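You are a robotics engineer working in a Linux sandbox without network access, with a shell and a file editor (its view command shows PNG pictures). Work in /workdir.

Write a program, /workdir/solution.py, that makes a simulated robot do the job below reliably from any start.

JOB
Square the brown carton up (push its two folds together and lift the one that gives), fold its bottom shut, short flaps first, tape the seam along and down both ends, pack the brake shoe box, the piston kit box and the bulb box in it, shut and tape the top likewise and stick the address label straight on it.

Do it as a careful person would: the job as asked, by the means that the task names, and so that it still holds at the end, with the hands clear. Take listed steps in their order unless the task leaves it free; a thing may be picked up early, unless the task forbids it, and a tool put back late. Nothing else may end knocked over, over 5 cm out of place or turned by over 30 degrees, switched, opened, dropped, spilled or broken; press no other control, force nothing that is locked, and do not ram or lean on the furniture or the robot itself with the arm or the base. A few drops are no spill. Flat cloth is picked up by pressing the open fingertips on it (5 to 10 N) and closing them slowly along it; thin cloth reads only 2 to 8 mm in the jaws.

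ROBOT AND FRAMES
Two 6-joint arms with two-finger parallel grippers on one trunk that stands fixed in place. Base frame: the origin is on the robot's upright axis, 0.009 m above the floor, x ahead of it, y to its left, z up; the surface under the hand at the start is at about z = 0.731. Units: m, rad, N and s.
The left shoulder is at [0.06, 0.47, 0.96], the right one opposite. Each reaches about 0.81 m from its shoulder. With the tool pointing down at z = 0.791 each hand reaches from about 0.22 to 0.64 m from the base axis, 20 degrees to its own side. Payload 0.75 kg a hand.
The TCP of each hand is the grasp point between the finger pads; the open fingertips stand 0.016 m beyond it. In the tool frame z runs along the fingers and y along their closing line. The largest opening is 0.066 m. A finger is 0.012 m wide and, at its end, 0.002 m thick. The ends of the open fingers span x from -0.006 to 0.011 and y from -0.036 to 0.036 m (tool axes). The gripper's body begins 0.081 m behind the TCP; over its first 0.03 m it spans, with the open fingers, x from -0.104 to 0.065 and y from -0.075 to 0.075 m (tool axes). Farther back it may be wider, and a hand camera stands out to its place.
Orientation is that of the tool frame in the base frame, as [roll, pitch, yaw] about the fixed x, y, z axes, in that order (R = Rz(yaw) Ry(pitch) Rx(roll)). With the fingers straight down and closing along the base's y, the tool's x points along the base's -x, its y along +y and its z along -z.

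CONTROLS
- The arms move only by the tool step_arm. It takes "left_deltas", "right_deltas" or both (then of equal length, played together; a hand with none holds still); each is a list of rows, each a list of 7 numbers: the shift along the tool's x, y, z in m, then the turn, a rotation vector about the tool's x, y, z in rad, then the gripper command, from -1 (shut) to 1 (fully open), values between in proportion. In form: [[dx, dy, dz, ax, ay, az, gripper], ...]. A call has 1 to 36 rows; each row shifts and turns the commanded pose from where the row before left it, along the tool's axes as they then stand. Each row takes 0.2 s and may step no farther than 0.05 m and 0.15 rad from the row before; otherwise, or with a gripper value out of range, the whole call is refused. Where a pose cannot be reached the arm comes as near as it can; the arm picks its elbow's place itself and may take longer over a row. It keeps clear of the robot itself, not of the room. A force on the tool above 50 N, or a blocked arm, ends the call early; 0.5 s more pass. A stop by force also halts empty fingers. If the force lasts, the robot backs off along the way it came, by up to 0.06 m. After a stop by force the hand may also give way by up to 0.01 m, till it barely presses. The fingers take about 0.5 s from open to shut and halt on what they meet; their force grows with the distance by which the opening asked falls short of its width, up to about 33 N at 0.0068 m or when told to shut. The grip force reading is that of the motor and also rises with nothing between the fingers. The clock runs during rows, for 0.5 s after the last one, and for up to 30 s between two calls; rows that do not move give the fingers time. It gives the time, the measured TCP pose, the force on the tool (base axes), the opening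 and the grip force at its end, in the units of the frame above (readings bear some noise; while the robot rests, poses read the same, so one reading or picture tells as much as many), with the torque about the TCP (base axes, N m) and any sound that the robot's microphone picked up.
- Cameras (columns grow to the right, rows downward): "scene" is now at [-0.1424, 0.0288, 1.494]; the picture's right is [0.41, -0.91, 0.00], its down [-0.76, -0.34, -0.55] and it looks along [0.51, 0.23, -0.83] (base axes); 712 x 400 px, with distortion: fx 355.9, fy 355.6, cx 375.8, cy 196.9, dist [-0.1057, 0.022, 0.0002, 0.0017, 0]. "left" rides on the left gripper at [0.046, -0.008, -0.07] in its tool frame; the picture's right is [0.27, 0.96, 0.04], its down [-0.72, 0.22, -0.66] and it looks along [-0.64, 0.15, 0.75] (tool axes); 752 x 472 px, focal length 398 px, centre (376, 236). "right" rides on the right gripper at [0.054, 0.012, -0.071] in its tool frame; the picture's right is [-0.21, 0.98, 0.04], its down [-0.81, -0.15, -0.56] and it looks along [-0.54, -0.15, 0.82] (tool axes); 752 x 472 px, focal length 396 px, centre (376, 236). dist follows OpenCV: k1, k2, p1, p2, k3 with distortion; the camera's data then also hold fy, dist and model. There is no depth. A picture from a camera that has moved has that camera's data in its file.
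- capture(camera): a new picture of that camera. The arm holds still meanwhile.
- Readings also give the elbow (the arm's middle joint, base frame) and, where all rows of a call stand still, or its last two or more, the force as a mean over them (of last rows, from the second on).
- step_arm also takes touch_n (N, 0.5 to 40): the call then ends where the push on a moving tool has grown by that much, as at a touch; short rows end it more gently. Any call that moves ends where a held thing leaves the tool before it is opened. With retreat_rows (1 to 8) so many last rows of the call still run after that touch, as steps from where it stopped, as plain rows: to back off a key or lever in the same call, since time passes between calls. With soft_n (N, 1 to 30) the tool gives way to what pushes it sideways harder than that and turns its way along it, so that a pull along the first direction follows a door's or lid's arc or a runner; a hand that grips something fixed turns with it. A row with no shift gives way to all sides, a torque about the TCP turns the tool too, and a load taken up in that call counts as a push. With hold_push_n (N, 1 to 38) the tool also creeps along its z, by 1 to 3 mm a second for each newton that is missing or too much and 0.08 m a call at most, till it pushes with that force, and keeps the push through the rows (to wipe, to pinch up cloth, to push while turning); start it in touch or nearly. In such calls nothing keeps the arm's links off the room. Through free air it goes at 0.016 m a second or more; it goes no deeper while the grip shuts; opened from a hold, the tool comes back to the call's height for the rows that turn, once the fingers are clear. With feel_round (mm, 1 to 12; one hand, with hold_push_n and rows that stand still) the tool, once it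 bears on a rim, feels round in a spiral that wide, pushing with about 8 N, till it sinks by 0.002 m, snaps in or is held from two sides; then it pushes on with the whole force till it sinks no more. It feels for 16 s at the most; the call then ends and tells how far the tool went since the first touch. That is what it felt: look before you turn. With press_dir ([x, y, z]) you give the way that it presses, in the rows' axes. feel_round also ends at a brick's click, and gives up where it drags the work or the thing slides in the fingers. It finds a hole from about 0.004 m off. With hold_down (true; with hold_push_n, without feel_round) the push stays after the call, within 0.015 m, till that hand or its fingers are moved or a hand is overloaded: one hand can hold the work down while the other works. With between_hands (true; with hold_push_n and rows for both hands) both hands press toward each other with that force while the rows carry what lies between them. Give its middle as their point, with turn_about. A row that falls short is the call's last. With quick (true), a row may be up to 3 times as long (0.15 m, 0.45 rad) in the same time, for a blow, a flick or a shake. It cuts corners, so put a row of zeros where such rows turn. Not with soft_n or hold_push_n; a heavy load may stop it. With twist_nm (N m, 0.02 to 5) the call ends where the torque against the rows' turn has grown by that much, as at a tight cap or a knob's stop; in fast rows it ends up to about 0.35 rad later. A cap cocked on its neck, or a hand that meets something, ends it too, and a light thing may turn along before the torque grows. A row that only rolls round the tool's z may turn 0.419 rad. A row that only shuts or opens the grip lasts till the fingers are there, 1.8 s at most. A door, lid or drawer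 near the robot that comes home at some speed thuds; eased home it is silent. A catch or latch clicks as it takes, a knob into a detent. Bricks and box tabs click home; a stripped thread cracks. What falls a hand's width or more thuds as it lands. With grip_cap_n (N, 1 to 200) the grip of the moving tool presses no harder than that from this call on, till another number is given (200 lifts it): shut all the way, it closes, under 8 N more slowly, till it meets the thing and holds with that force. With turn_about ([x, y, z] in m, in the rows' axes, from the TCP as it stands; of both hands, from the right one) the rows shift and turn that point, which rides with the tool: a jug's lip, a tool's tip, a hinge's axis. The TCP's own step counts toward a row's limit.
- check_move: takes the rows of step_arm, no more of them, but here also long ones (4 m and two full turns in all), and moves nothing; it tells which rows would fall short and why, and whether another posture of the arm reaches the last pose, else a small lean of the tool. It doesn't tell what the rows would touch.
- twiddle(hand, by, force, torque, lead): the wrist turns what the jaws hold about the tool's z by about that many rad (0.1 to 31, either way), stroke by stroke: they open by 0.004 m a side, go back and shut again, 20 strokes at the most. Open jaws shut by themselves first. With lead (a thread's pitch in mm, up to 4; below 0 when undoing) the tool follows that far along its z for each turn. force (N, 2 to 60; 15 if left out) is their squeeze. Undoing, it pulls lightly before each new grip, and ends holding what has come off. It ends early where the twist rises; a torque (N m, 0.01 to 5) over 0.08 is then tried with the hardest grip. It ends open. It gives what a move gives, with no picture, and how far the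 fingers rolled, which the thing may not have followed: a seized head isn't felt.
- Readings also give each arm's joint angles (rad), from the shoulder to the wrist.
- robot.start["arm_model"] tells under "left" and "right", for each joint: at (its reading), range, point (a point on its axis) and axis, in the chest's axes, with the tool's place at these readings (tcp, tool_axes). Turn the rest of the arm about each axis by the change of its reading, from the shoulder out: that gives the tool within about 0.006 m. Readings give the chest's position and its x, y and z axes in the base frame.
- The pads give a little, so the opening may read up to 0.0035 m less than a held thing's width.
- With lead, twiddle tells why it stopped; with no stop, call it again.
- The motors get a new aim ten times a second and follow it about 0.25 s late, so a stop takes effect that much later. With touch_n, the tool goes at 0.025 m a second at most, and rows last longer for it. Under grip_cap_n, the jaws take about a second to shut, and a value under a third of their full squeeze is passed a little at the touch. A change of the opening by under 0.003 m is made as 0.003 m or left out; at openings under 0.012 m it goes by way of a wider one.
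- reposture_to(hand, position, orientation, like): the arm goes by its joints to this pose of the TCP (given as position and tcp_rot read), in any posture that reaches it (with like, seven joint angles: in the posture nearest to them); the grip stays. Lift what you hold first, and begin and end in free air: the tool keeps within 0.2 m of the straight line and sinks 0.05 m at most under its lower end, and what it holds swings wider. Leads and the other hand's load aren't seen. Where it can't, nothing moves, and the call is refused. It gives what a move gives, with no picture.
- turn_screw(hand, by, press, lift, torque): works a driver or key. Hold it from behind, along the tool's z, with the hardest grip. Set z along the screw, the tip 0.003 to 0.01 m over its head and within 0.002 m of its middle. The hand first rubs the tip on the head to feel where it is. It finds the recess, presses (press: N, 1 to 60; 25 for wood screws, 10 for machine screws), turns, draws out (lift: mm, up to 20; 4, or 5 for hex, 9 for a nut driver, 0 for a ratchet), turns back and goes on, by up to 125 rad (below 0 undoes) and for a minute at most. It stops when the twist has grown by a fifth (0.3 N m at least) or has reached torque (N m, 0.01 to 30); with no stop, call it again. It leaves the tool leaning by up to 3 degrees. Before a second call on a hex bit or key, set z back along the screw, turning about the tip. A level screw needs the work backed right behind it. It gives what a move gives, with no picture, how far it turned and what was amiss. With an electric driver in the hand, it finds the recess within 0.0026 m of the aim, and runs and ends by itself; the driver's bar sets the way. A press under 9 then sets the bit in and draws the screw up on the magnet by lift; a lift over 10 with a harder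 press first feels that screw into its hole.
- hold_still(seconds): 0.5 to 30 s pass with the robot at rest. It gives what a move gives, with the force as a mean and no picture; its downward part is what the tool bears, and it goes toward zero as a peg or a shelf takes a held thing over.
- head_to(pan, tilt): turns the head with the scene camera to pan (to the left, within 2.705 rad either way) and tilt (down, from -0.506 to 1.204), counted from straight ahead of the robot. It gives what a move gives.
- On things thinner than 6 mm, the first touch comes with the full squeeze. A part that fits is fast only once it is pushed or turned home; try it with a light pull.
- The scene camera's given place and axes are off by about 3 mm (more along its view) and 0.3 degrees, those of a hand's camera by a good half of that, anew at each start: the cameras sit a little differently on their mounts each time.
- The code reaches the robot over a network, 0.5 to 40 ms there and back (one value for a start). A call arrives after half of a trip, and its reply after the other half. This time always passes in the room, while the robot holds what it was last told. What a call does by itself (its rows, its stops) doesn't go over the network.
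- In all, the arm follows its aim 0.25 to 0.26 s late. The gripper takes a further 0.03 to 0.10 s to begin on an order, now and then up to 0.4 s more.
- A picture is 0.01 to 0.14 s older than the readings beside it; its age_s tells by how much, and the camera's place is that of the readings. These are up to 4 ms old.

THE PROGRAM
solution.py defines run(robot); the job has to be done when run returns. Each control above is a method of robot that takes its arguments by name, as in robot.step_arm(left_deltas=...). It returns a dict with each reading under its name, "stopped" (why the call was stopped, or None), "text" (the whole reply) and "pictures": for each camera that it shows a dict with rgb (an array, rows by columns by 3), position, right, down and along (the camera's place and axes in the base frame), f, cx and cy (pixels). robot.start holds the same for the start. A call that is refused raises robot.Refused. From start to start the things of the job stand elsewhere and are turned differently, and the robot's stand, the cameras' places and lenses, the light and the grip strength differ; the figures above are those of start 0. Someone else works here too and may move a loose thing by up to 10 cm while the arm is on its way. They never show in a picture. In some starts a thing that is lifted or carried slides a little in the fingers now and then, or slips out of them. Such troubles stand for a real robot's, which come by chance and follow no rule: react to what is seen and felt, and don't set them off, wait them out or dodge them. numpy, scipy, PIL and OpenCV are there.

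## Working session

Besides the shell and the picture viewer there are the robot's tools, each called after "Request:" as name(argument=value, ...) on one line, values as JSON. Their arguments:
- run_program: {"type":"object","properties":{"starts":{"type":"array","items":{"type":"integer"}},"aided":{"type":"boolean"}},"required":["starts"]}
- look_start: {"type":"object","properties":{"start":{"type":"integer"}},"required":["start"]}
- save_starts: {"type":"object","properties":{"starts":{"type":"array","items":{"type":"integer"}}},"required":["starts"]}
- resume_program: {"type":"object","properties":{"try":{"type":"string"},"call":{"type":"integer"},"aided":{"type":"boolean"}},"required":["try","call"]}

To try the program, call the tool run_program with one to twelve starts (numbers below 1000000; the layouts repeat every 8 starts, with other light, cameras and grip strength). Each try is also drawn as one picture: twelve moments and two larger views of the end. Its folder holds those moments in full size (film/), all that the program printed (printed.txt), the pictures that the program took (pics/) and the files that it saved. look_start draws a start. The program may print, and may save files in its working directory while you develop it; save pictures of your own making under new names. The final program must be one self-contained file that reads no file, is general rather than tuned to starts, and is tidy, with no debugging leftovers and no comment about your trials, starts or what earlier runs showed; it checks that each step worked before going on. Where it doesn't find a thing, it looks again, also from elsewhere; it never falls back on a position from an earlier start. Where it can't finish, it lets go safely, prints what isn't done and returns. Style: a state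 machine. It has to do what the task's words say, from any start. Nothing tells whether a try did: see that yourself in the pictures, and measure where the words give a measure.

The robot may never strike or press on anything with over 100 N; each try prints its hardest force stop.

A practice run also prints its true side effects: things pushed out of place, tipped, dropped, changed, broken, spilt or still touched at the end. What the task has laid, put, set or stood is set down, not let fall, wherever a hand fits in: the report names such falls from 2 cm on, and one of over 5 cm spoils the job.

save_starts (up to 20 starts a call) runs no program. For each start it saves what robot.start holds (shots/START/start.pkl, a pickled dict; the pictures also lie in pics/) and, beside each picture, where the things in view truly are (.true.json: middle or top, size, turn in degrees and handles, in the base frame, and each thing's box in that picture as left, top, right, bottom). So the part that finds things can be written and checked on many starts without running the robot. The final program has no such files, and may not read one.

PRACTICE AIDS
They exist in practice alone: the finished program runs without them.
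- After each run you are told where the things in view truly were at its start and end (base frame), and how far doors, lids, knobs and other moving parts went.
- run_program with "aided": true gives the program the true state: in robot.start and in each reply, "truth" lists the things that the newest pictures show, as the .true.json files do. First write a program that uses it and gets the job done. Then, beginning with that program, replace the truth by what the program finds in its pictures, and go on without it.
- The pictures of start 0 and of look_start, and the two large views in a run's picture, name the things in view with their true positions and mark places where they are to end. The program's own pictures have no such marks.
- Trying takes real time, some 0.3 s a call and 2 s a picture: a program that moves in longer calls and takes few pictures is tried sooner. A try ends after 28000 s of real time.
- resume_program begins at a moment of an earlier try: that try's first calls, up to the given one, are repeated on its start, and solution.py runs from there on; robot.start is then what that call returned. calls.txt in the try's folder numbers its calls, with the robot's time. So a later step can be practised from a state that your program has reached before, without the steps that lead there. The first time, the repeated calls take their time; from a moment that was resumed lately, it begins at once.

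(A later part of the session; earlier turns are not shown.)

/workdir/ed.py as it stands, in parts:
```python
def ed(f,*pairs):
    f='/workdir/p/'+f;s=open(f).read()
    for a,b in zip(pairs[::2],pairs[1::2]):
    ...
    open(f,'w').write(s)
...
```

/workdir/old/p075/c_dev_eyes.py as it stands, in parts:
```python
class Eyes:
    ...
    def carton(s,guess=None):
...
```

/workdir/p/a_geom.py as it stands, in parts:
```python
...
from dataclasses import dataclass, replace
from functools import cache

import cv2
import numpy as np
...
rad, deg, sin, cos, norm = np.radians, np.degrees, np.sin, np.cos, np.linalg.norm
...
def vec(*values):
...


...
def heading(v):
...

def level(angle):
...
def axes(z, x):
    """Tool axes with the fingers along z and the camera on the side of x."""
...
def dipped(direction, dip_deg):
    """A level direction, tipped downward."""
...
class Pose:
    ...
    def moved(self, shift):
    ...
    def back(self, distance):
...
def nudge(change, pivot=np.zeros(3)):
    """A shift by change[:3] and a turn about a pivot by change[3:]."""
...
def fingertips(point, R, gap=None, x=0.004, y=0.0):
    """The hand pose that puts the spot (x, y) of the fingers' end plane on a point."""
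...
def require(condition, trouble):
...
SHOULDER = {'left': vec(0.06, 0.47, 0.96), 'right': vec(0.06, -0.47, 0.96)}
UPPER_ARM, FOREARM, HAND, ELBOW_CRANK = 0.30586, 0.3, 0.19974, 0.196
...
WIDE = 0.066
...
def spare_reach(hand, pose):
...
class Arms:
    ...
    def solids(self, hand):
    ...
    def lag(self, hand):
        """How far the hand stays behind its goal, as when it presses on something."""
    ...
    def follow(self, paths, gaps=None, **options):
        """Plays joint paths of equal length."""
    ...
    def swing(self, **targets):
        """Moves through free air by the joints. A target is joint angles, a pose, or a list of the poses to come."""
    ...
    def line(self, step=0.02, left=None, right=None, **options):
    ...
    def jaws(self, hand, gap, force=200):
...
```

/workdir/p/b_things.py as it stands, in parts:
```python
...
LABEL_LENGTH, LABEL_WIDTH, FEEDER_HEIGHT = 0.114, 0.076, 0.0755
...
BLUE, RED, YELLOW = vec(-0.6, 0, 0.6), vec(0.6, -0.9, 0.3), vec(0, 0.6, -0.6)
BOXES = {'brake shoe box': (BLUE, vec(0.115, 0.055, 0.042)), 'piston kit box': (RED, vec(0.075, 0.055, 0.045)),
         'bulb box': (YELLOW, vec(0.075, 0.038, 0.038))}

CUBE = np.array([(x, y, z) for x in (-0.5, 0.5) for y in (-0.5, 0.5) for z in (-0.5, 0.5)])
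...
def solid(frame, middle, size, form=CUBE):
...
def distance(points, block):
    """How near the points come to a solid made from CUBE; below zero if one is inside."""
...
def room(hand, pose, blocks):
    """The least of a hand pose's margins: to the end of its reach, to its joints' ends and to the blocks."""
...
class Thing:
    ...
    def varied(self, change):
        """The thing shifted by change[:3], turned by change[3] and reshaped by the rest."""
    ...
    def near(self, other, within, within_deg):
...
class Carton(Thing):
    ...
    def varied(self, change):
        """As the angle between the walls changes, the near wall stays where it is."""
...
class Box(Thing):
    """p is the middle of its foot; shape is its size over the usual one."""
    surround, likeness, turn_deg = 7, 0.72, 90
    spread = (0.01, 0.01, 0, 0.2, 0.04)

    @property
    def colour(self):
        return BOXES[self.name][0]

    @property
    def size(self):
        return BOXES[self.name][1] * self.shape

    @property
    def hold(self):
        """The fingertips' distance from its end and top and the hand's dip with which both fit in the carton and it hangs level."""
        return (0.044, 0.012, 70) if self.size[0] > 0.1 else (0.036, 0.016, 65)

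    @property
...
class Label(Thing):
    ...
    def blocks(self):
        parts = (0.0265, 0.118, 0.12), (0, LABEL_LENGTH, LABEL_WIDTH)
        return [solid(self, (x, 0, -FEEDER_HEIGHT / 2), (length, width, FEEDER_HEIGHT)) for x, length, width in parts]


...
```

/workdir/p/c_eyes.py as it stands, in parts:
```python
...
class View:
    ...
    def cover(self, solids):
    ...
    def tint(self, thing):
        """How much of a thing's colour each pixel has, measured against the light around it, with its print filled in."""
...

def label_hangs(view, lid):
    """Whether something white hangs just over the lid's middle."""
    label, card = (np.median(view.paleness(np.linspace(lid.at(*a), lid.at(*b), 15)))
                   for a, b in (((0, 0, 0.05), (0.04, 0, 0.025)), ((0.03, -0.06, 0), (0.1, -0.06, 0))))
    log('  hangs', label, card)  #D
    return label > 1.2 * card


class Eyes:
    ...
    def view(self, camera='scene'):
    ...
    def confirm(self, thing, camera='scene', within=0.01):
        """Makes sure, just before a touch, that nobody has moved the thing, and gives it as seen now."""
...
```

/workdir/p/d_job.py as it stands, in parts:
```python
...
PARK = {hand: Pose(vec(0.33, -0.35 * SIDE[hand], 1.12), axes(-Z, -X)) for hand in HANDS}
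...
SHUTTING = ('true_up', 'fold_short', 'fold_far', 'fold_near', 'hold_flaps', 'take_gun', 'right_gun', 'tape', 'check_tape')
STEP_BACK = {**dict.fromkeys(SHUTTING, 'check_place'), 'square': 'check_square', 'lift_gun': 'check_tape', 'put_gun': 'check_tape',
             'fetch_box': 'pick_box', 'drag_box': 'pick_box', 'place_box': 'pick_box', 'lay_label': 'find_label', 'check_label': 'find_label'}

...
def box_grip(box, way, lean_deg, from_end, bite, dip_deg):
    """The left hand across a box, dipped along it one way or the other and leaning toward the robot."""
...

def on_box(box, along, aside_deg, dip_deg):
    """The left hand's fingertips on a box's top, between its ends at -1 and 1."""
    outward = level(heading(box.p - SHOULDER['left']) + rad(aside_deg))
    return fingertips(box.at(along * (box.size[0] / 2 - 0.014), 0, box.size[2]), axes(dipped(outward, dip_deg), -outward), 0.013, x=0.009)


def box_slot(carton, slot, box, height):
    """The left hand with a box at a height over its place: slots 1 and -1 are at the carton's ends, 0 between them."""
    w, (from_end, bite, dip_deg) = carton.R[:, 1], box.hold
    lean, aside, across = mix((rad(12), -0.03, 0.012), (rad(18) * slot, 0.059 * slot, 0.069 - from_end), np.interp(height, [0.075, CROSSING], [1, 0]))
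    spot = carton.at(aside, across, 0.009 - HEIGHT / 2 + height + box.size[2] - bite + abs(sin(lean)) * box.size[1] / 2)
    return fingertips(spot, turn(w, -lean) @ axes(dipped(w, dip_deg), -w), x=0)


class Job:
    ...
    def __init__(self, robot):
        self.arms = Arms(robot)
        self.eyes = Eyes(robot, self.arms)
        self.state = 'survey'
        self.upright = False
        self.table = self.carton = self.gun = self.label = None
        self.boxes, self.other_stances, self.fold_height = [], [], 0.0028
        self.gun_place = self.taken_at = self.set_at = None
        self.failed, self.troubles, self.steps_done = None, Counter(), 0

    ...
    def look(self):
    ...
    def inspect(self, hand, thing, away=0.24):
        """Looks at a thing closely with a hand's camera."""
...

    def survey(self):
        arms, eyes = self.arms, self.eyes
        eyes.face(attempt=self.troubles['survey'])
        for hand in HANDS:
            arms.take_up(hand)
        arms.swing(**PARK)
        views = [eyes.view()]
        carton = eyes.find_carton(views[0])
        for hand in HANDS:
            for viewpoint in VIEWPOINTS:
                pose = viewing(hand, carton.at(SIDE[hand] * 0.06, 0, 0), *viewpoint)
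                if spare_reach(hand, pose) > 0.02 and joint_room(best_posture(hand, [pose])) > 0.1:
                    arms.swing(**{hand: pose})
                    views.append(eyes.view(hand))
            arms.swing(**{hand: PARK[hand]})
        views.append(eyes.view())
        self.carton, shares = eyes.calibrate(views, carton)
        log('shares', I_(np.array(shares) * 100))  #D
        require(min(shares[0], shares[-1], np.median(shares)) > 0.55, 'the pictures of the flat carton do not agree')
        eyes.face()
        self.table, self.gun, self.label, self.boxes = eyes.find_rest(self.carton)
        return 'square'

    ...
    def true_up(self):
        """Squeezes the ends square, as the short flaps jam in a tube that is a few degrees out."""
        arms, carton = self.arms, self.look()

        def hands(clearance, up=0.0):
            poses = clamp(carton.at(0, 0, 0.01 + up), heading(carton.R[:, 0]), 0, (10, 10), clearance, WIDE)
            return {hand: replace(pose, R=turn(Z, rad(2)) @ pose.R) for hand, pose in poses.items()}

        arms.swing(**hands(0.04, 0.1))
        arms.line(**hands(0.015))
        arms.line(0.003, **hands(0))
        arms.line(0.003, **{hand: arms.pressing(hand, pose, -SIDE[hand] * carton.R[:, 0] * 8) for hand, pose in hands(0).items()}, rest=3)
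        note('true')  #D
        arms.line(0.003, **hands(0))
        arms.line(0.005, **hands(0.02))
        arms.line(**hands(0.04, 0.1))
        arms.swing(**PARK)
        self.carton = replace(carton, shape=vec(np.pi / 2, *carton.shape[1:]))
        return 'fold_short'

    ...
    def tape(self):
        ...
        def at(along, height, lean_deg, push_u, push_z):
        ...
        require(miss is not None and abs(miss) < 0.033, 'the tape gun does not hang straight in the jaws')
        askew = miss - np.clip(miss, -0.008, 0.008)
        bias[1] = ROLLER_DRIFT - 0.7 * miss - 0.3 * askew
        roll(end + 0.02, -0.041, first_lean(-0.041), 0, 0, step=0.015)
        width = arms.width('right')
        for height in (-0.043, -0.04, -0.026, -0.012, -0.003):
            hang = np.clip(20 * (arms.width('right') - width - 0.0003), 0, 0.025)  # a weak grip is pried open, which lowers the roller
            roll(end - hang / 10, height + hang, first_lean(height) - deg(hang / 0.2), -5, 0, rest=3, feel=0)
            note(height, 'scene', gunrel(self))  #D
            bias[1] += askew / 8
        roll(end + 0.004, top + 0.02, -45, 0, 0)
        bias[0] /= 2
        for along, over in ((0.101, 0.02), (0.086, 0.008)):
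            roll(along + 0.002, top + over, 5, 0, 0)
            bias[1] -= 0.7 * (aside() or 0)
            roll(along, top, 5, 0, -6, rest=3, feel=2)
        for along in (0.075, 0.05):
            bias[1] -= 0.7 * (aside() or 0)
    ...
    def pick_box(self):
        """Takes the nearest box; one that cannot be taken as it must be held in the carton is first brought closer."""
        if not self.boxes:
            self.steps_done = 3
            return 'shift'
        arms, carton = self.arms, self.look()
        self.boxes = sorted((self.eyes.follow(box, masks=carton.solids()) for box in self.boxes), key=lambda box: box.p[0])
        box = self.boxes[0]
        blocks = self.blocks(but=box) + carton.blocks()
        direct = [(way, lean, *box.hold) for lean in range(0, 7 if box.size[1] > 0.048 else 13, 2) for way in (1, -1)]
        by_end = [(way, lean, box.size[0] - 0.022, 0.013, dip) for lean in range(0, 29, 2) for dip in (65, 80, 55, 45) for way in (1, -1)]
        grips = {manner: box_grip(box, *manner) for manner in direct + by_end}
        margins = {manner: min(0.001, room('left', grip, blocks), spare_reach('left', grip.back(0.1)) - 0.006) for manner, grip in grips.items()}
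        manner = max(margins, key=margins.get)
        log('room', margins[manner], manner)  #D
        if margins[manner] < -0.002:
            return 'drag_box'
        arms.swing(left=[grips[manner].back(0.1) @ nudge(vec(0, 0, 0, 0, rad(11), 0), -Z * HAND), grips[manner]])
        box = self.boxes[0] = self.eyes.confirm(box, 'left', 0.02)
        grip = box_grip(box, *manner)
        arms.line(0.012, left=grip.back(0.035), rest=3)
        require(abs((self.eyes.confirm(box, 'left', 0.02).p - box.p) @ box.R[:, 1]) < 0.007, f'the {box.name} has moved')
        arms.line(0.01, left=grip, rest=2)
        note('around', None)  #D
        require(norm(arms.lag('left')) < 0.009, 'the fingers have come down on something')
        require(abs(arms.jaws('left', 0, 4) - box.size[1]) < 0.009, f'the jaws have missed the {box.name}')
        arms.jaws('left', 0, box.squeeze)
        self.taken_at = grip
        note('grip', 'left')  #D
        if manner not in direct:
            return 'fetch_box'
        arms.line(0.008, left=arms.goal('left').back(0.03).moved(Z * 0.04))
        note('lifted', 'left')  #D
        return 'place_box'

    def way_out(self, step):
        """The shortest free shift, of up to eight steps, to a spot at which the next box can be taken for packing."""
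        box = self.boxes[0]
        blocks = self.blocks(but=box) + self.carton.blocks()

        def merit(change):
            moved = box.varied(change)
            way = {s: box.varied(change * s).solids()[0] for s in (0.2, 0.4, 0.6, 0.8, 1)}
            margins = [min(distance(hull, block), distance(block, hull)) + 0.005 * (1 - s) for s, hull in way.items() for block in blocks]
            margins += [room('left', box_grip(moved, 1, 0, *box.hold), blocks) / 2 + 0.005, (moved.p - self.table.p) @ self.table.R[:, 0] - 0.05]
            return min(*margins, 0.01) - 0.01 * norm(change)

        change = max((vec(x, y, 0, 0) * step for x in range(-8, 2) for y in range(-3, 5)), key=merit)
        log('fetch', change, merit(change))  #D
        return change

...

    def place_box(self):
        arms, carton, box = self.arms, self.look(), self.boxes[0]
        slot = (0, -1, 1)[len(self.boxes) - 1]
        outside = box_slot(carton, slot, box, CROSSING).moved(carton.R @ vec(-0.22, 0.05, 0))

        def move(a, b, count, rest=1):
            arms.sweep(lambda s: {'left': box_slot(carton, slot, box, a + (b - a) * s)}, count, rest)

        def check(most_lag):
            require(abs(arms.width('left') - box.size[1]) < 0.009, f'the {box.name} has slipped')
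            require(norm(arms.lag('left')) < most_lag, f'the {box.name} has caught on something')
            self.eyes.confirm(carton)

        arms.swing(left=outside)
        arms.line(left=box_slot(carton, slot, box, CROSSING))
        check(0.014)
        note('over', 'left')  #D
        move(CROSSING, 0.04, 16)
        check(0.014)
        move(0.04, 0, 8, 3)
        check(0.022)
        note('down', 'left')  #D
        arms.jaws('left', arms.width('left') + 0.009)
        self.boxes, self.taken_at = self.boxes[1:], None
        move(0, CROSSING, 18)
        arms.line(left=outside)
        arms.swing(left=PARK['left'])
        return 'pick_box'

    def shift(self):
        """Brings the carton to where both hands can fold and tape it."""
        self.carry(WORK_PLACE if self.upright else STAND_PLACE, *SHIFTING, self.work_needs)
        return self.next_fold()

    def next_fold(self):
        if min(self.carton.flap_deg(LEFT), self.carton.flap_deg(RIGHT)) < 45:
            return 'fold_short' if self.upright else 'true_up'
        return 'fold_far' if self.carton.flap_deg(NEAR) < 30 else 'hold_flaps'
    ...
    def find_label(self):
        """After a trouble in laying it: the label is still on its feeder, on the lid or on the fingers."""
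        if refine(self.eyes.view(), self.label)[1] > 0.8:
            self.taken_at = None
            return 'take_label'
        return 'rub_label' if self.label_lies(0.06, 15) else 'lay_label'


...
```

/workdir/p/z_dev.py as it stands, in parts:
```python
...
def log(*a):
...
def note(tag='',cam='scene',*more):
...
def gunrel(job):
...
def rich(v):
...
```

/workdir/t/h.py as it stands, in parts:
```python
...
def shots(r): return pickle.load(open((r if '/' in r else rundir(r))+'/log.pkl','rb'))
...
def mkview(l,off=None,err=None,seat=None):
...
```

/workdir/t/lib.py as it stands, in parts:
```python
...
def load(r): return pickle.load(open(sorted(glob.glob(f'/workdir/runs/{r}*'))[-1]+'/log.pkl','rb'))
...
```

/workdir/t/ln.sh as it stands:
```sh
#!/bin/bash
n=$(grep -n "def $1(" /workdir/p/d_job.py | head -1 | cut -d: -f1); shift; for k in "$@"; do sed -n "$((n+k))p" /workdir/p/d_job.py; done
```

Request:
resume_program(try="125_start48", call=346, aided=true)

```text
start 48: the program ran to its end; ended at 749 s after 40 calls; force stops 0; side effects: none; picture: runs/128_start48/film.png
truly, at the start (base frame, m): brake shoe box middle [0.369, 0.165, 0.751], turned -101.0 degrees; brown carton inside top [0.407, -0.068, 0.81], turned -102.0 degrees; piston kit box middle [0.481, 0.194, 0.752], turned -119.0 degrees; bulb box middle [0.538, 0.12, 0.749], turned -104.0 degrees; address label middle [0.648, 0.125, 0.806], turned -102.0 degrees; brown carton back bottom flap middle [0.333, -0.205, 0.742], turned to 0.0 degrees (shut 90.0, open 0.0); brown carton front bottom flap middle [0.364, -0.059, 0.733], turned to 0.0 degrees (shut 90.0, open 0.0); brown carton left bottom flap middle [0.375, -0.025, 0.74], turned to 0.0 degrees (shut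 90.0, open 0.0); label feeder middle [0.674, 0.12, 0.769], turned -102.0 degrees; brown carton back wall middle [0.42, -0.224, 0.742], turned to 178.0 degrees (shut 90.0, open 0.0); brown carton left wall middle [0.459, -0.043, 0.74], turned to 2.0 degrees (shut 90.0, open 0.0); brown carton back top flap middle [0.506, -0.243, 0.742], turned to 0.0 degrees (shut 90.0, open 0.0); brown carton left top flap middle [0.542, -0.061, 0.74], turned to 0.0 degrees (shut 90.0, open 0.0); brown carton front top flap middle [0.538, -0.096, 0.733], turned to 0.0 degrees (shut 90.0, open 0.0)
truly, at the end (base frame, m): brown carton middle [0.394, -0.047, 0.783], turned -81.0 degrees; brake shoe box middle [0.346, -0.121, 0.758], turned 9.0 degrees; piston kit box middle [0.341, 0.007, 0.759], turned 12.0 degrees; bulb box middle [0.6, 0.161, 0.749], turned -107.0 degrees; address label middle [0.648, 0.125, 0.806], turned -102.0 degrees; brown carton right top flap middle [0.336, -0.171, 0.868], turned to 0.0 degrees (shut 90.0, open 0.0); brown carton right wall middle [0.336, -0.171, 0.783], turned to 89.6 degrees (shut 90.0, open 0.0); brown carton back top flap middle [0.243, -0.073, 0.872], turned to 0.5 degrees (shut 90.0, open 0.0); brown carton left top flap middle [0.3, 0.05, 0.868], turned to -0.0 degrees (shut 90.0, open 0.0); brown carton front top flap middle [0.394, -0.047, 0.872], turned to -0.6 degrees (shut 90.0, open 0.0); red tape gun middle [0.401, -0.49, 0.76], turned -70.0 degrees; brown carton right bottom flap middle [0.33, -0.133, 0.737], turned to 89.9 degrees (shut 90.0, open 0.0); brown carton back wall middle [0.242, -0.073, 0.783], turned to 90.4 degrees (shut 90.0, open 0.0)
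truly, parts that move: brown carton back bottom flap turns from 90 (shut) to 0 (open) degrees: 0 at the start, -0.3 to 90.3 on the way, 90.2 at the end; brown carton front bottom flap turns from 90 (shut) to 0 (open) degrees: 0 at the start, 0 to 90.3 on the way, 90.2 at the end; brown carton left bottom flap turns from 90 (shut) to 0 (open) degrees: 0 at the start, 0 to 129.2 on the way, 89.9 at the end; brown carton back wall turns from 90 (shut) to 0 (open) degrees: 178 at the start, 45 to 178 on the way, 90.4 at the end; brown carton left wall turns from 90 (shut) to 0 (open) degrees: 2 at the start, 2 to 135 on the way, 89.6 at the end; brown carton back top flap turns from 90 (shut) to 0 (open) degrees: 0 at the start, -2.2 to 1.7 on the way, 0.5 at the end; brown carton left top flap turns from 90 (shut) to 0 (open) degrees: 0 at the start, 0 to 0 on the way, -0 at the end; brown carton front top flap turns from 90 (shut) to 0 (open) degrees: 0 at the start, -1.2 to 3.1 on the way, -0.6 at the end
drag_box: the bulb box has not followed the fingers
drag_box: the bulb box has not followed the fingers
```

```bash
cd /workdir && grep -v "look carto" runs/128*/log.txt | sed -E 's/ r\([^|]*\|/ |/; s/sq[0-9]+//' | cut -c1-200
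```

```text
== 0 pick_box call 346 t=688
  [1] look bulb (599,163,731,-101) by(59,41,3) 54 0.97 |  bul(601,161,749)-102/0
room -0.00837769133689499 (1, 28, np.float64(0.0483827592078011), 0.013, 80)
== 1 drag_box call 348 t=688
fetch [-0.096  0.048  0.     0.   ] 0.001689373602291757
drag (-1, -30, 60) -0.004552758466041279
  [2] look bulb (602,162,731,-102) by(3,0,-1) 53 0.97 l(557,187,834) lag(1,-1,2) F(-13,7,0) w66 |  bul(601,161,749)-102/0 lab(674,120,769)-102/0
  [3] on l(604,185,782) lag(-3,0,-9) F(-13,6,9) w14 |  bul(602,160,748)-102/0 lab(674,120,769)-102/0
  [4] dragged l(506,234,777) lag(0,-2,0) F(10,-3,-5) w13 |  bul(600,161,749)-105/0 lab(674,120,769)-102/0
  [5] look bulb (599,161,731,-104) by(93,-49,-2) 55 0.95 l(329,352,1122) lag(1,-2,-2) F(1,-1,-4) w13 |  bul(600,161,749)-105/0
  [6] TROUBLE the bulb box has not followed the fingers |  bul(600,161,749)-105/0
== 2 recover call 360 t=709
== 3 pick_box call 372 t=726
  [8] look bulb (599,161,731,-104) by(0,0,0) 55 0.95 |  bul(600,161,749)-105/0
room -0.010257253308856011 (1, 28, np.float64(0.049581088222671287), 0.013, 80)
== 4 drag_box call 374 t=726
fetch [-0.096  0.048  0.     0.   ] 0.002924053185257463
drag (-1, -30, 60) -0.005315834939464192
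  [9] look bulb (601,162,731,-105) by(2,1,-1) 53 0.97 l(556,186,835) lag(2,-1,1) F(-13,8,1) w66 |  bul(600,161,749)-105/0 lab(674,120,769)-102/0
  [10] on l(605,185,783) lag(-3,0,-9) F(-13,7,10) w13 |  bul(601,160,748)-105/0 lab(674,120,769)-102/0
  [11] dragged l(505,233,777) lag(1,-1,0) F(9,-3,-5) w13 |  bul(600,161,749)-107/0 lab(674,120,769)-102/0
  [12] look bulb (599,161,731,-106) by(94,-49,-1) 55 0.95 l(330,351,1123) lag(0,-1,-3) F(3,0,-3) w13 |  bul(600,161,749)-107/0
  [13] TROUBLE the bulb box has not followed the fingers |  bul(600,161,749)-107/0
== 5 recover call 386 t=748
```

```bash
cd /workdir && export OPENBLAS_NUM_THREADS=1; python3 t/v.py -r 128 -i=2,3 -s 0.7 -n 2; cat > /tmp/q.py <<'E'
exec(open('/workdir/t/h.py').read())
L=shots('128');print([t for t in L[2]['truth'] if 'feeder' in t['name']])
E
python3 /tmp/q.py
```

```text
[{'name': 'label feeder', 'centre': [0.674, 0.12, 0.769], 'size': [0.12, 0.118, 0.075], 'yaw': -102.0, 'tilt': 0, 'foot_top_z': [0.731, 0.806]}]
```

View /workdir/t/a.png

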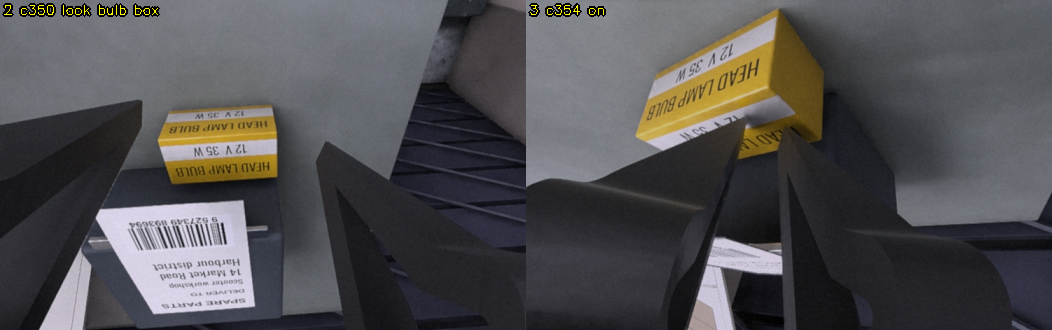

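```bash
cd /workdir; cat > /tmp/e.py <<'E'
from ed import *
import re
s=open('p/d_job.py').read()
a=s.index('def on_box(');b=s.index('def box_slot(')
s=s[:a]+'''def best_box_grip(box, blocks):
    """The room for the first grip that has enough, its manner, and whether the box can be packed with it."""
    packing = [(way, lean, *box.hold) for lean in range(0, 7 if box.size[1] > 0.048 else 13, 2) for way in (1, -1)]
    by_end = [(way, lean, box.size[0] - 0.022, 0.013, dip) for lean in range(0, 29, 2) for dip in (65, 80, 55, 45) for way in (1, -1)]
    grips = {manner: box_grip(box, *manner) for manner in packing + by_end}
    margins = {manner: min(0.001, room('left', grip, blocks), spare_reach('left', grip.back(0.1)) - 0.006) for manner, grip in grips.items()}
    manner = max(margins, key=margins.get)
    return margins[manner], manner, manner in packing


def behind_box(box, way, across, aside_deg, dip_deg):
    """The shut left hand at the end from which it pushes a box one way or the other."""
    (length, width, height), outward = box.size, level(heading(box.p - SHOULDER['left']) + rad(aside_deg))
    return fingertips(box.at(-way * (length / 2 + 0.018), across * width, height - 0.014), axes(dipped(outward, dip_deg), -outward), 0)


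'''+s[b:]
a=s.index('    def way_out(');b=s.index('    def place_box(')
s=s[:a]+'''    def free_box(self):
        """Pushes a box out along its length, since the jaws cannot get round it where it is."""
        arms, box = self.arms, self.boxes[0]
        blocks = self.blocks(but=box) + self.carton.blocks()

        def pushed(by):
            return box.varied(vec(*box.R[:, 0] * by, 0))

        goals = {by: min(self.slide_room(box, pushed(by)), best_box_grip(pushed(by), blocks)[0] + 0.004) for by in (0.05, -0.05, 0.08, -0.08, 0.12, -0.12)}

        def merit(by, *manner):
            start, end = (behind_box(pushed(shift), np.sign(by), *manner) for shift in (0, by))
            return min(goals[by], room('left', start, blocks + box.blocks()), room('left', end, blocks))

        by, *manner = max(product(goals, (0, 0.3, -0.3), (0, 20, -20, 40, -40), (75, 60, 45, 35)), key=lambda option: merit(*option))
        log('free', by, manner, merit(by, *manner), goals)  #D
        start = behind_box(self.inspect('left', box, 0.2), np.sign(by), *manner)
        arms.swing(left=start.back(0.09))
        arms.line(0.01, left=start)
        require(norm(arms.lag('left')) < 0.009, 'the fingers have come down on something')
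        note('on', 'left')  #D
        arms.line(0.005, left=start.moved(box.R[:, 0] * (by + 0.01 * np.sign(by))))
        note('pushed', 'left')  #D
        arms.line(0.01, left=arms.goal('left').back(0.09))
        arms.swing(left=PARK['left'])
        self.boxes[0] = self.eyes.follow(pushed(by), masks=self.carton.solids())
        require(not self.boxes[0].near(box, 0.015, 15), f'the {box.name} has not come free')
        return 'pick_box'

    def fetch_box(self):
        """Slides the held box to the nearest free spot at which it can be taken for packing."""
        arms, box = self.arms, self.boxes[0]
        blocks = self.blocks(but=box) + self.carton.blocks()

        def merit(goal):
            return min(0.01, self.slide_room(box, goal), room('left', box_grip(goal, 1, 0, *box.hold), blocks)) - 0.01 * norm(goal.p - box.p)

        goal = max((box.varied(vec(x, y, 0, 0)) for x in np.arange(-0.24, 0.01, 0.03) for y in np.arange(-0.06, 0.13, 0.03)), key=merit)
        log('fetch', goal.p - box.p, merit(goal))  #D
        arms.line(0.008, left=arms.goal('left').moved(goal.p - box.p + Z * 0.002))
        arms.jaws('left', WIDE)
        self.boxes[0], self.taken_at = goal, None
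        arms.line(0.01, left=arms.goal('left').back(0.09))
        arms.swing(left=PARK['left'])
        return 'pick_box'

'''+s[b:]
a=s.index("        blocks = self.blocks(but=box) + carton.blocks()\n        direct");b=s.index("        box = self.boxes[0] = self.eyes.confirm(box, 'left', 0.02)")
s=s[:a]+'''        margin, manner, packable = best_box_grip(box, self.blocks(but=box) + carton.blocks())
        log('room', margin, manner)  #D
        self.box_tries[box.name] += 1
        require(self.box_tries[box.name] < 9, f'the {box.name} cannot be taken')
        if margin < -0.002:
            return 'free_box'
        grip = box_grip(box, *manner)
        arms.swing(left=[grip.back(0.1) @ nudge(vec(0, 0, 0, 0, rad(11), 0), -Z * HAND), grip])
'''+s[b:]
s=s.replace("if manner not in direct:","if not packable:").replace("'drag_box'","'free_box'")
s=s.replace("self.failed, self.troubles, self.steps_done = None, Counter(), 0","self.failed, self.troubles, self.box_tries, self.steps_done = None, Counter(), Counter(), 0")
s=s.replace('''    def survey(self):''','''    def slide_room(self, box, goal):
        """The least room for a box on its straight way to a goal."""
        blocks = self.blocks(but=box) + self.carton.blocks()
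        way = {s: box.solids()[0] + (goal.p - box.p) * s for s in (0.2, 0.4, 0.6, 0.8, 1)}
        margins = [min(distance(hull, block), distance(block, hull)) + 0.008 * (1 - s) for s, hull in way.items() for block in blocks]
        return min(*margins, (goal.p - self.table.p) @ self.table.R[:, 0] - 0.05)

    def survey(self):''')
open('p/d_job.py','w').write(s)
ed('a_geom.py',"from functools import cache\n","from functools import cache\nfrom itertools import product\n")
E
python3 - < /tmp/e.py; ./mk2 -r 125_start48 -i 23 -stop shift -w 'bulb box,label feeder' -t 1
```

```text
resume 125_start48 call 346 pick_box
```

Request:
resume_program(try="125_start48", call=346, aided=true)

```text
start 48: the program ran to its end; ended at 776 s after 52 calls; force stops 0; side effects: none; picture: runs/129_start48/film.png
truly, at the start (base frame, m): brake shoe box middle [0.369, 0.165, 0.751], turned -101.0 degrees; brown carton inside top [0.407, -0.068, 0.81], turned -102.0 degrees; piston kit box middle [0.481, 0.194, 0.752], turned -119.0 degrees; bulb box middle [0.538, 0.12, 0.749], turned -104.0 degrees; address label middle [0.648, 0.125, 0.806], turned -102.0 degrees; brown carton back bottom flap middle [0.333, -0.205, 0.742], turned to 0.0 degrees (shut 90.0, open 0.0); brown carton front bottom flap middle [0.364, -0.059, 0.733], turned to 0.0 degrees (shut 90.0, open 0.0); brown carton left bottom flap middle [0.375, -0.025, 0.74], turned to 0.0 degrees (shut 90.0, open 0.0); label feeder middle [0.674, 0.12, 0.769], turned -102.0 degrees; brown carton back wall middle [0.42, -0.224, 0.742], turned to 178.0 degrees (shut 90.0, open 0.0); brown carton left wall middle [0.459, -0.043, 0.74], turned to 2.0 degrees (shut 90.0, open 0.0); brown carton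 back top flap middle [0.506, -0.243, 0.742], turned to 0.0 degrees (shut 90.0, open 0.0); brown carton left top flap middle [0.542, -0.061, 0.74], turned to 0.0 degrees (shut 90.0, open 0.0); brown carton front top flap middle [0.538, -0.096, 0.733], turned to 0.0 degrees (shut 90.0, open 0.0)
truly, at the end (base frame, m): brown carton middle [0.394, -0.047, 0.783], turned -81.0 degrees; brake shoe box middle [0.346, -0.121, 0.758], turned 9.0 degrees; brown carton inside top [0.318, -0.06, 0.739], turned -81.0 degrees; piston kit box middle [0.341, 0.007, 0.759], turned 12.0 degrees; bulb box middle [0.353, -0.055, 0.752], turned -171.0 degrees; address label middle [0.649, 0.125, 0.806], turned -102.0 degrees; brown carton right top flap middle [0.336, -0.171, 0.868], turned to 0.0 degrees (shut 90.0, open 0.0); brown carton back top flap middle [0.243, -0.073, 0.872], turned to 0.5 degrees (shut 90.0, open 0.0); brown carton right wall middle [0.336, -0.171, 0.783], turned to 89.6 degrees (shut 90.0, open 0.0); brown carton left top flap middle [0.3, 0.05, 0.868], turned to -0.0 degrees (shut 90.0, open 0.0); brown carton front top flap middle [0.394, -0.047, 0.872], turned to -0.9 degrees (shut 90.0, open 0.0); red tape gun middle [0.401, -0.49, 0.76], turned -70.0 degrees; brown carton right bottom flap middle [0.33, -0.133, 0.737], turned to 89.9 degrees (shut 90.0, open 0.0); brown carton back wall middle [0.242, -0.073, 0.783], turned to 90.4 degrees (shut 90.0, open 0.0)
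truly, parts that move: brown carton back bottom flap turns from 90 (shut) to 0 (open) degrees: 0 at the start, 0 to 90.2 on the way, 90.2 at the end; brown carton front bottom flap turns from 90 (shut) to 0 (open) degrees: 0 at the start, 0 to 90.2 on the way, 90.2 at the end; brown carton left bottom flap turns from 90 (shut) to 0 (open) degrees: 0 at the start, 0 to 89.9 on the way, 89.9 at the end; brown carton back wall turns from 90 (shut) to 0 (open) degrees: 178 at the start, 90.4 to 178 on the way, 90.4 at the end; brown carton left wall turns from 90 (shut) to 0 (open) degrees: 2 at the start, 2 to 89.6 on the way, 89.6 at the end; brown carton back top flap turns from 90 (shut) to 0 (open) degrees: 0 at the start, 0 to 0.5 on the way, 0.5 at the end; brown carton left top flap turns from 90 (shut) to 0 (open) degrees: 0 at the start, 0 to 0 on the way, -0 at the end; brown carton front top flap turns from 90 (shut) to 0 (open) degrees: 0 at the start, -0.9 to 0 on the way, -0.9 at the end
```

```bash
cd /workdir && grep -v "look carto" runs/129*/log.txt | sed -E 's/ r\([^|]*\|/ |/; s/sq[0-9]+//; s/np.float64//g; s/([0-9]\.[0-9]{4})[0-9]+/\1/g' | cut -c1-200
```

```text
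== 0 pick_box call 346 t=688
  [1] look bulb (599,162,731,-100) by(59,40,4) 53 0.97 |  bul(601,161,749)-102/0
room -0.0080 (1, 28, (0.0476), 0.013, 80)
== 1 free_box call 348 t=688
free -0.12 [0, 0, 60] -0.0152 {0.05: (-0.0217), -0.05: (-0.0169), 0.08: (-0.0206), -0.08: (-0.0154), 0.12: (-0.0192), -0.12: (-0.0152)}
  [2] look bulb (602,162,731,-102) by(3,1,-2) 53 0.97 l(556,186,836) lag(1,-1,0) F(-13,7,0) w66 |  bul(601,161,749)-102/0 lab(674,120,769)-102/0
  [3] on l(581,112,771) lag(6,1,-3) F(-34,21,15) w0 |  bul(601,161,749)-102/0 lab(674,120,769)-102/0
  [4] pushed l(609,242,769) lag(0,-1,-1) F(11,-4,-5) w0 |  bul(651,238,749)-131/0 lab(675,120,769)-102/0
  [5] look bulb (650,239,731,-130) by(31,-41,-30) 55 0.97 l(329,352,1121) lag(1,-2,-1) F(0,0,-6) w0 |  bul(651,238,749)-131/0
== 2 pick_box call 358 t=710
  [7] look bulb (649,239,731,-130) by(0,0,0) 55 0.97 |  bul(651,238,749)-131/0
room 0.001 (1, 18, (0.0503), 0.013, 80)
  [8] look bulb (650,237,731,-133) by(1,-2,-3) 58 0.97 l(671,318,860) lag(0,-2,0) F(-17,2,0) w0 |  bul(651,238,749)-131/0 lab(675,120,769)-102/0 confirm
  [9] look bulb (652,239,731,-131) by(2,2,3) 53 0.92 l(654,262,803) lag(0,0,0) F(-4,1,2) w58 |  bul(651,238,749)-131/0 lab(675,120,769)-102/0 confirm
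   around l(657,251,771) lag(1,0,0) F(-17,5,3) w58 |
  [10] grip l(659,250,770) lag(-1,0,0) F(15,-2,5) w37 |  bul(652,236,749)-134/0 lab(675,120,769)-102/0
== 3 fetch_box call 368 t=724
fetch [-0.09  0.    0.  ] 0.0091
== 4 pick_box call 372 t=736
  [12] look bulb (559,238,731,-134) by(-2,1,-1) 54 0.97 |  bul(560,237,749)-134/0
room 0.001 (-1, 0, 0.036, 0.016, 65)
  [13] look bulb (560,238,731,-134) by(2,0,0) 53 0.97 l(498,176,845) lag(0,0,-2) F(-4,3,1) w66 |  bul(560,237,749)-134/0 lab(675,120,769)-102/0 confirm
  [14] look bulb (560,239,731,-134) by(0,1,0) 53 0.95 l(543,222,796) lag(1,0,0) F(-9,7,3) w51 |  bul(560,237,749)-134/0 lab(675,120,769)-102/0 confirm
   around l(554,233,765) lag(1,-1,-1) F(-8,4,4) w51 |
  [15] grip l(555,232,766) lag(0,0,-1) F(-10,7,3) w34 |  bul(560,237,749)-134/0 lab(675,120,769)-102/0
  [16] lifted l(545,222,832) lag(0,1,-1) F(0,1,-4) w34 |  bul(551,228,816)-135/0 lab(675,120,769)-102/0
== 5 place_box call 384 t=751
  [19] over |  bul(326,-30,992)-171/12
  [22] down |  bul(353,-55,763)-171/0
== 6 pick_box call 398 t=776
== 7 shift call 398 t=776
```

```bash
cd /workdir && export OPENBLAS_NUM_THREADS=1; cat > /tmp/e.py <<'E'
from ed import *
ed('b_things.py',"""        parts = (0.0265, 0.118, 0.12), (0, LABEL_LENGTH, LABEL_WIDTH)
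        return [solid(self, (x, 0, -FEEDER_HEIGHT / 2), (length, width, FEEDER_HEIGHT)) for x, length, width in parts]
""","""        parts = (0.0265, 0.118, 0.12, FEEDER_HEIGHT), (0, LABEL_LENGTH, LABEL_WIDTH, 0.022)
        return [solid(self, (x, 0, -size[2] / 2), size) for x, *size in parts]
""")
ed('d_job.py',"return min(goals[by], room('left', start, blocks + box.blocks()), room('left', end, blocks))",
"return goals[by] + min(0.008, room('left', start, blocks + box.blocks()), room('left', end, blocks))")
E
python3 - < /tmp/e.py; sed -n '/^class View/,/^def refine/p' p/c_eyes.py | awk '/    def (tint|cover|paleness)/{f=1;print;next} /    def /{f=0} f'; cat > /tmp/q.py <<'E'
exec(open('/workdir/t/h.py').read())
for r in sorted(glob.glob('/workdir/runs/125*')+glob.glob('/workdir/runs/118*')+glob.glob('/workdir/runs/115*')):
    sv,tr=pickle.load(open(r+'/saves.pkl','rb'));L=shots(r);o=[];done=set()
    for s in sv:
        if s[0] not in('pick_box','shift'): continue
        l=[l for l in L if l['n']>s[1] and l['cam']=='scene'][:1]
        if not l: continue
        J=rich(l[0]['job']);left=[b.name for b in J['boxes']]
        if len(left) in done: continue
        done.add(len(left));v=mkview(l[0]);c=J['carton'];t=''
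        for name in BOXES:
            b=Box(c.p,c.R,1.0,name)
            m=v.cover([solid(c,(0,0.03,-0.005),(0.2,0.08,0))])>0
            t+=f"{'' if name in left else '*'}{np.percentile(v.tint(b)[m],96)*100:.0f},"
        o.append(t)
    if o: print(r[-11:],*o)
E
python3 /tmp/q.py
```

```text
    def cover(self, solids):
        mask = np.zeros_like(self.blind)
        for corners in solids:
            if np.max((corners - self.camera.p) @ self.camera.R[:, 2]) > 0:
                cv2.fillConvexPoly(mask, cv2.convexHull(np.int32(self.project(corners).clip(-2e4, 2e4).round())), 1)
        return mask

    def tint(self, thing):
        """How much of a thing's colour each pixel has, measured against the light around it, with its print filled in."""
        if thing.name not in self.tints:
            tint = np.float32(self.rgb @ thing.colour) / (cv2.blur(self.rgb.sum(2), (thing.surround, thing.surround)) + 30)
            span = 1 + 2 * int(thing.print_size * self.lens[0, 0] / norm(thing.p - self.camera.p) / 2)
            self.tints[thing.name] = cv2.morphologyEx(tint, cv2.MORPH_CLOSE, cv2.getStructuringElement(cv2.MORPH_ELLIPSE, (span, span)))
        return self.tints[thing.name]

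    def paleness(self, points):
        """The blue that is seen at points, over the red; the tape has much less of it than the card."""
        pixels = self.project(points.reshape(-1, 3))
        red, blue = (sample(self.rgb[..., plane], pixels, order=1).reshape(points.shape[:-1]) for plane in (0, 2))
        return (blue + 1) / (red + 1)

115_start32 -9,5,4, *10,5,4, *10,*19,4, *10,*19,*15,
115_start35 -6,-1,6, *12,-1,6, *11,*15,6, *11,*16,*15,
115_start38 -7,-1,6, -2,*15,6, *11,*15,6, *11,*15,*17,
115_start41 -7,2,6, *10,2,5, *9,*15,5, *9,*15,*15,
118_start39 -11,4,7, *8,3,7, *8,3,*15, *8,*19,*15,
118_start42 -8,3,5, *9,3,5, *9,*16,5, *9,*16,*14,
118_start43 -6,2,4, *9,2,4, *9,*13,4, *9,*14,*13,
118_start44 -6,1,5, *10,1,4, *10,1,*13, *10,*15,*14,
118_start46 -7,1,5, -3,*15,5, *9,*15,5, *9,*15,*16,
125_start48 -6,0,5, *11,0,5, *11,*13,5,
125_start50 -7,2,5, *12,2,5, *12,*18,5, *12,*19,*14,
125_start51 -7,1,6, *9,1,6, *9,*17,6, *9,*16,*14,
125_start53 -8,2,6, -7,*13,6, -7,*12,*13, *5,*13,*13,
125_start55 -6,1,4, *9,1,4, *9,1,*13, *9,*14,*13,
```

```bash
cd /workdir && export OPENBLAS_NUM_THREADS=1; cat > /tmp/e.py <<'E'
from ed import *
ed('b_things.py',"""BOXES = {'brake shoe box': (BLUE, vec(0.115, 0.055, 0.042)), 'piston kit box': (RED, vec(0.075, 0.055, 0.045)),
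         'bulb box': (YELLOW, vec(0.075, 0.038, 0.038))}
""","""Kind = namedtuple('Kind', 'colour least_tint size squeeze')
BOXES = {'brake shoe box': Kind(BLUE, 0.02, vec(0.115, 0.055, 0.042), 9), 'piston kit box': Kind(RED, 0.09, vec(0.075, 0.055, 0.045), 7.5),
         'bulb box': Kind(YELLOW, 0.1, vec(0.075, 0.038, 0.038), 5.5)}
""","BOXES[self.name][0]","BOXES[self.name].colour","BOXES[self.name][1]","BOXES[self.name].size",
'''    @property
    def squeeze(self):
        """The grip that carries it without crushing it."""
        return 9 if self.size[0] > 0.1 else 7.5 if self.size[1] > 0.046 else 5.5

''','')
ed('c_eyes.py',"def label_hangs(",'''def shows_inside(view, carton, box):
    """Whether a box's colour is seen in the far half of the open carton."""
    inside = view.cover([solid(carton, (0, 0.03, -0.005), (0.2, 0.08, 0))]) > 0
    log('  inside', box.name, np.percentile(view.tint(box)[inside], 97))  #D
    return np.percentile(view.tint(box)[inside], 97) > BOXES[box.name].least_tint


def label_hangs(''')
ed('d_job.py',"box.squeeze)","BOXES[box.name].squeeze)",
"""        if not self.boxes:
            self.steps_done = 3
            return 'shift'
""","",
"        self.boxes, self.taken_at = self.boxes[1:], None\n","        self.taken_at = None\n",
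"""        arms.line(left=outside)
        arms.swing(left=PARK['left'])
        return 'pick_box'
""","""        arms.line(left=outside)
        arms.swing(left=PARK['left'])
        return 'check_box'

    def check_box(self):
        if shows_inside(self.eyes.view(), self.look(), self.boxes[0]):
            del self.boxes[0]
        if self.boxes:
            return 'pick_box'
        self.steps_done = 3
        return 'shift'
""",
"""'fetch_box': 'pick_box', 'free_box': 'pick_box', 'place_box': 'pick_box', ""","""**dict.fromkeys(PACKING, 'check_box'), """,
"STEP_BACK = {","PACKING = ('pick_box', 'free_box', 'fetch_box', 'place_box')\nSTEP_BACK = {",
"""        arms, carton = self.arms, self.look()
        self.boxes = sorted(""","""        arms, carton = self.arms, self.carton
        self.boxes = sorted(""",
"            note(height, 'scene', gunrel(self))  #D\n","")
E
python3 - < /tmp/e.py; cp -r p old/p129; ./mk2 -q -t 6
```

```text
(no output)
```

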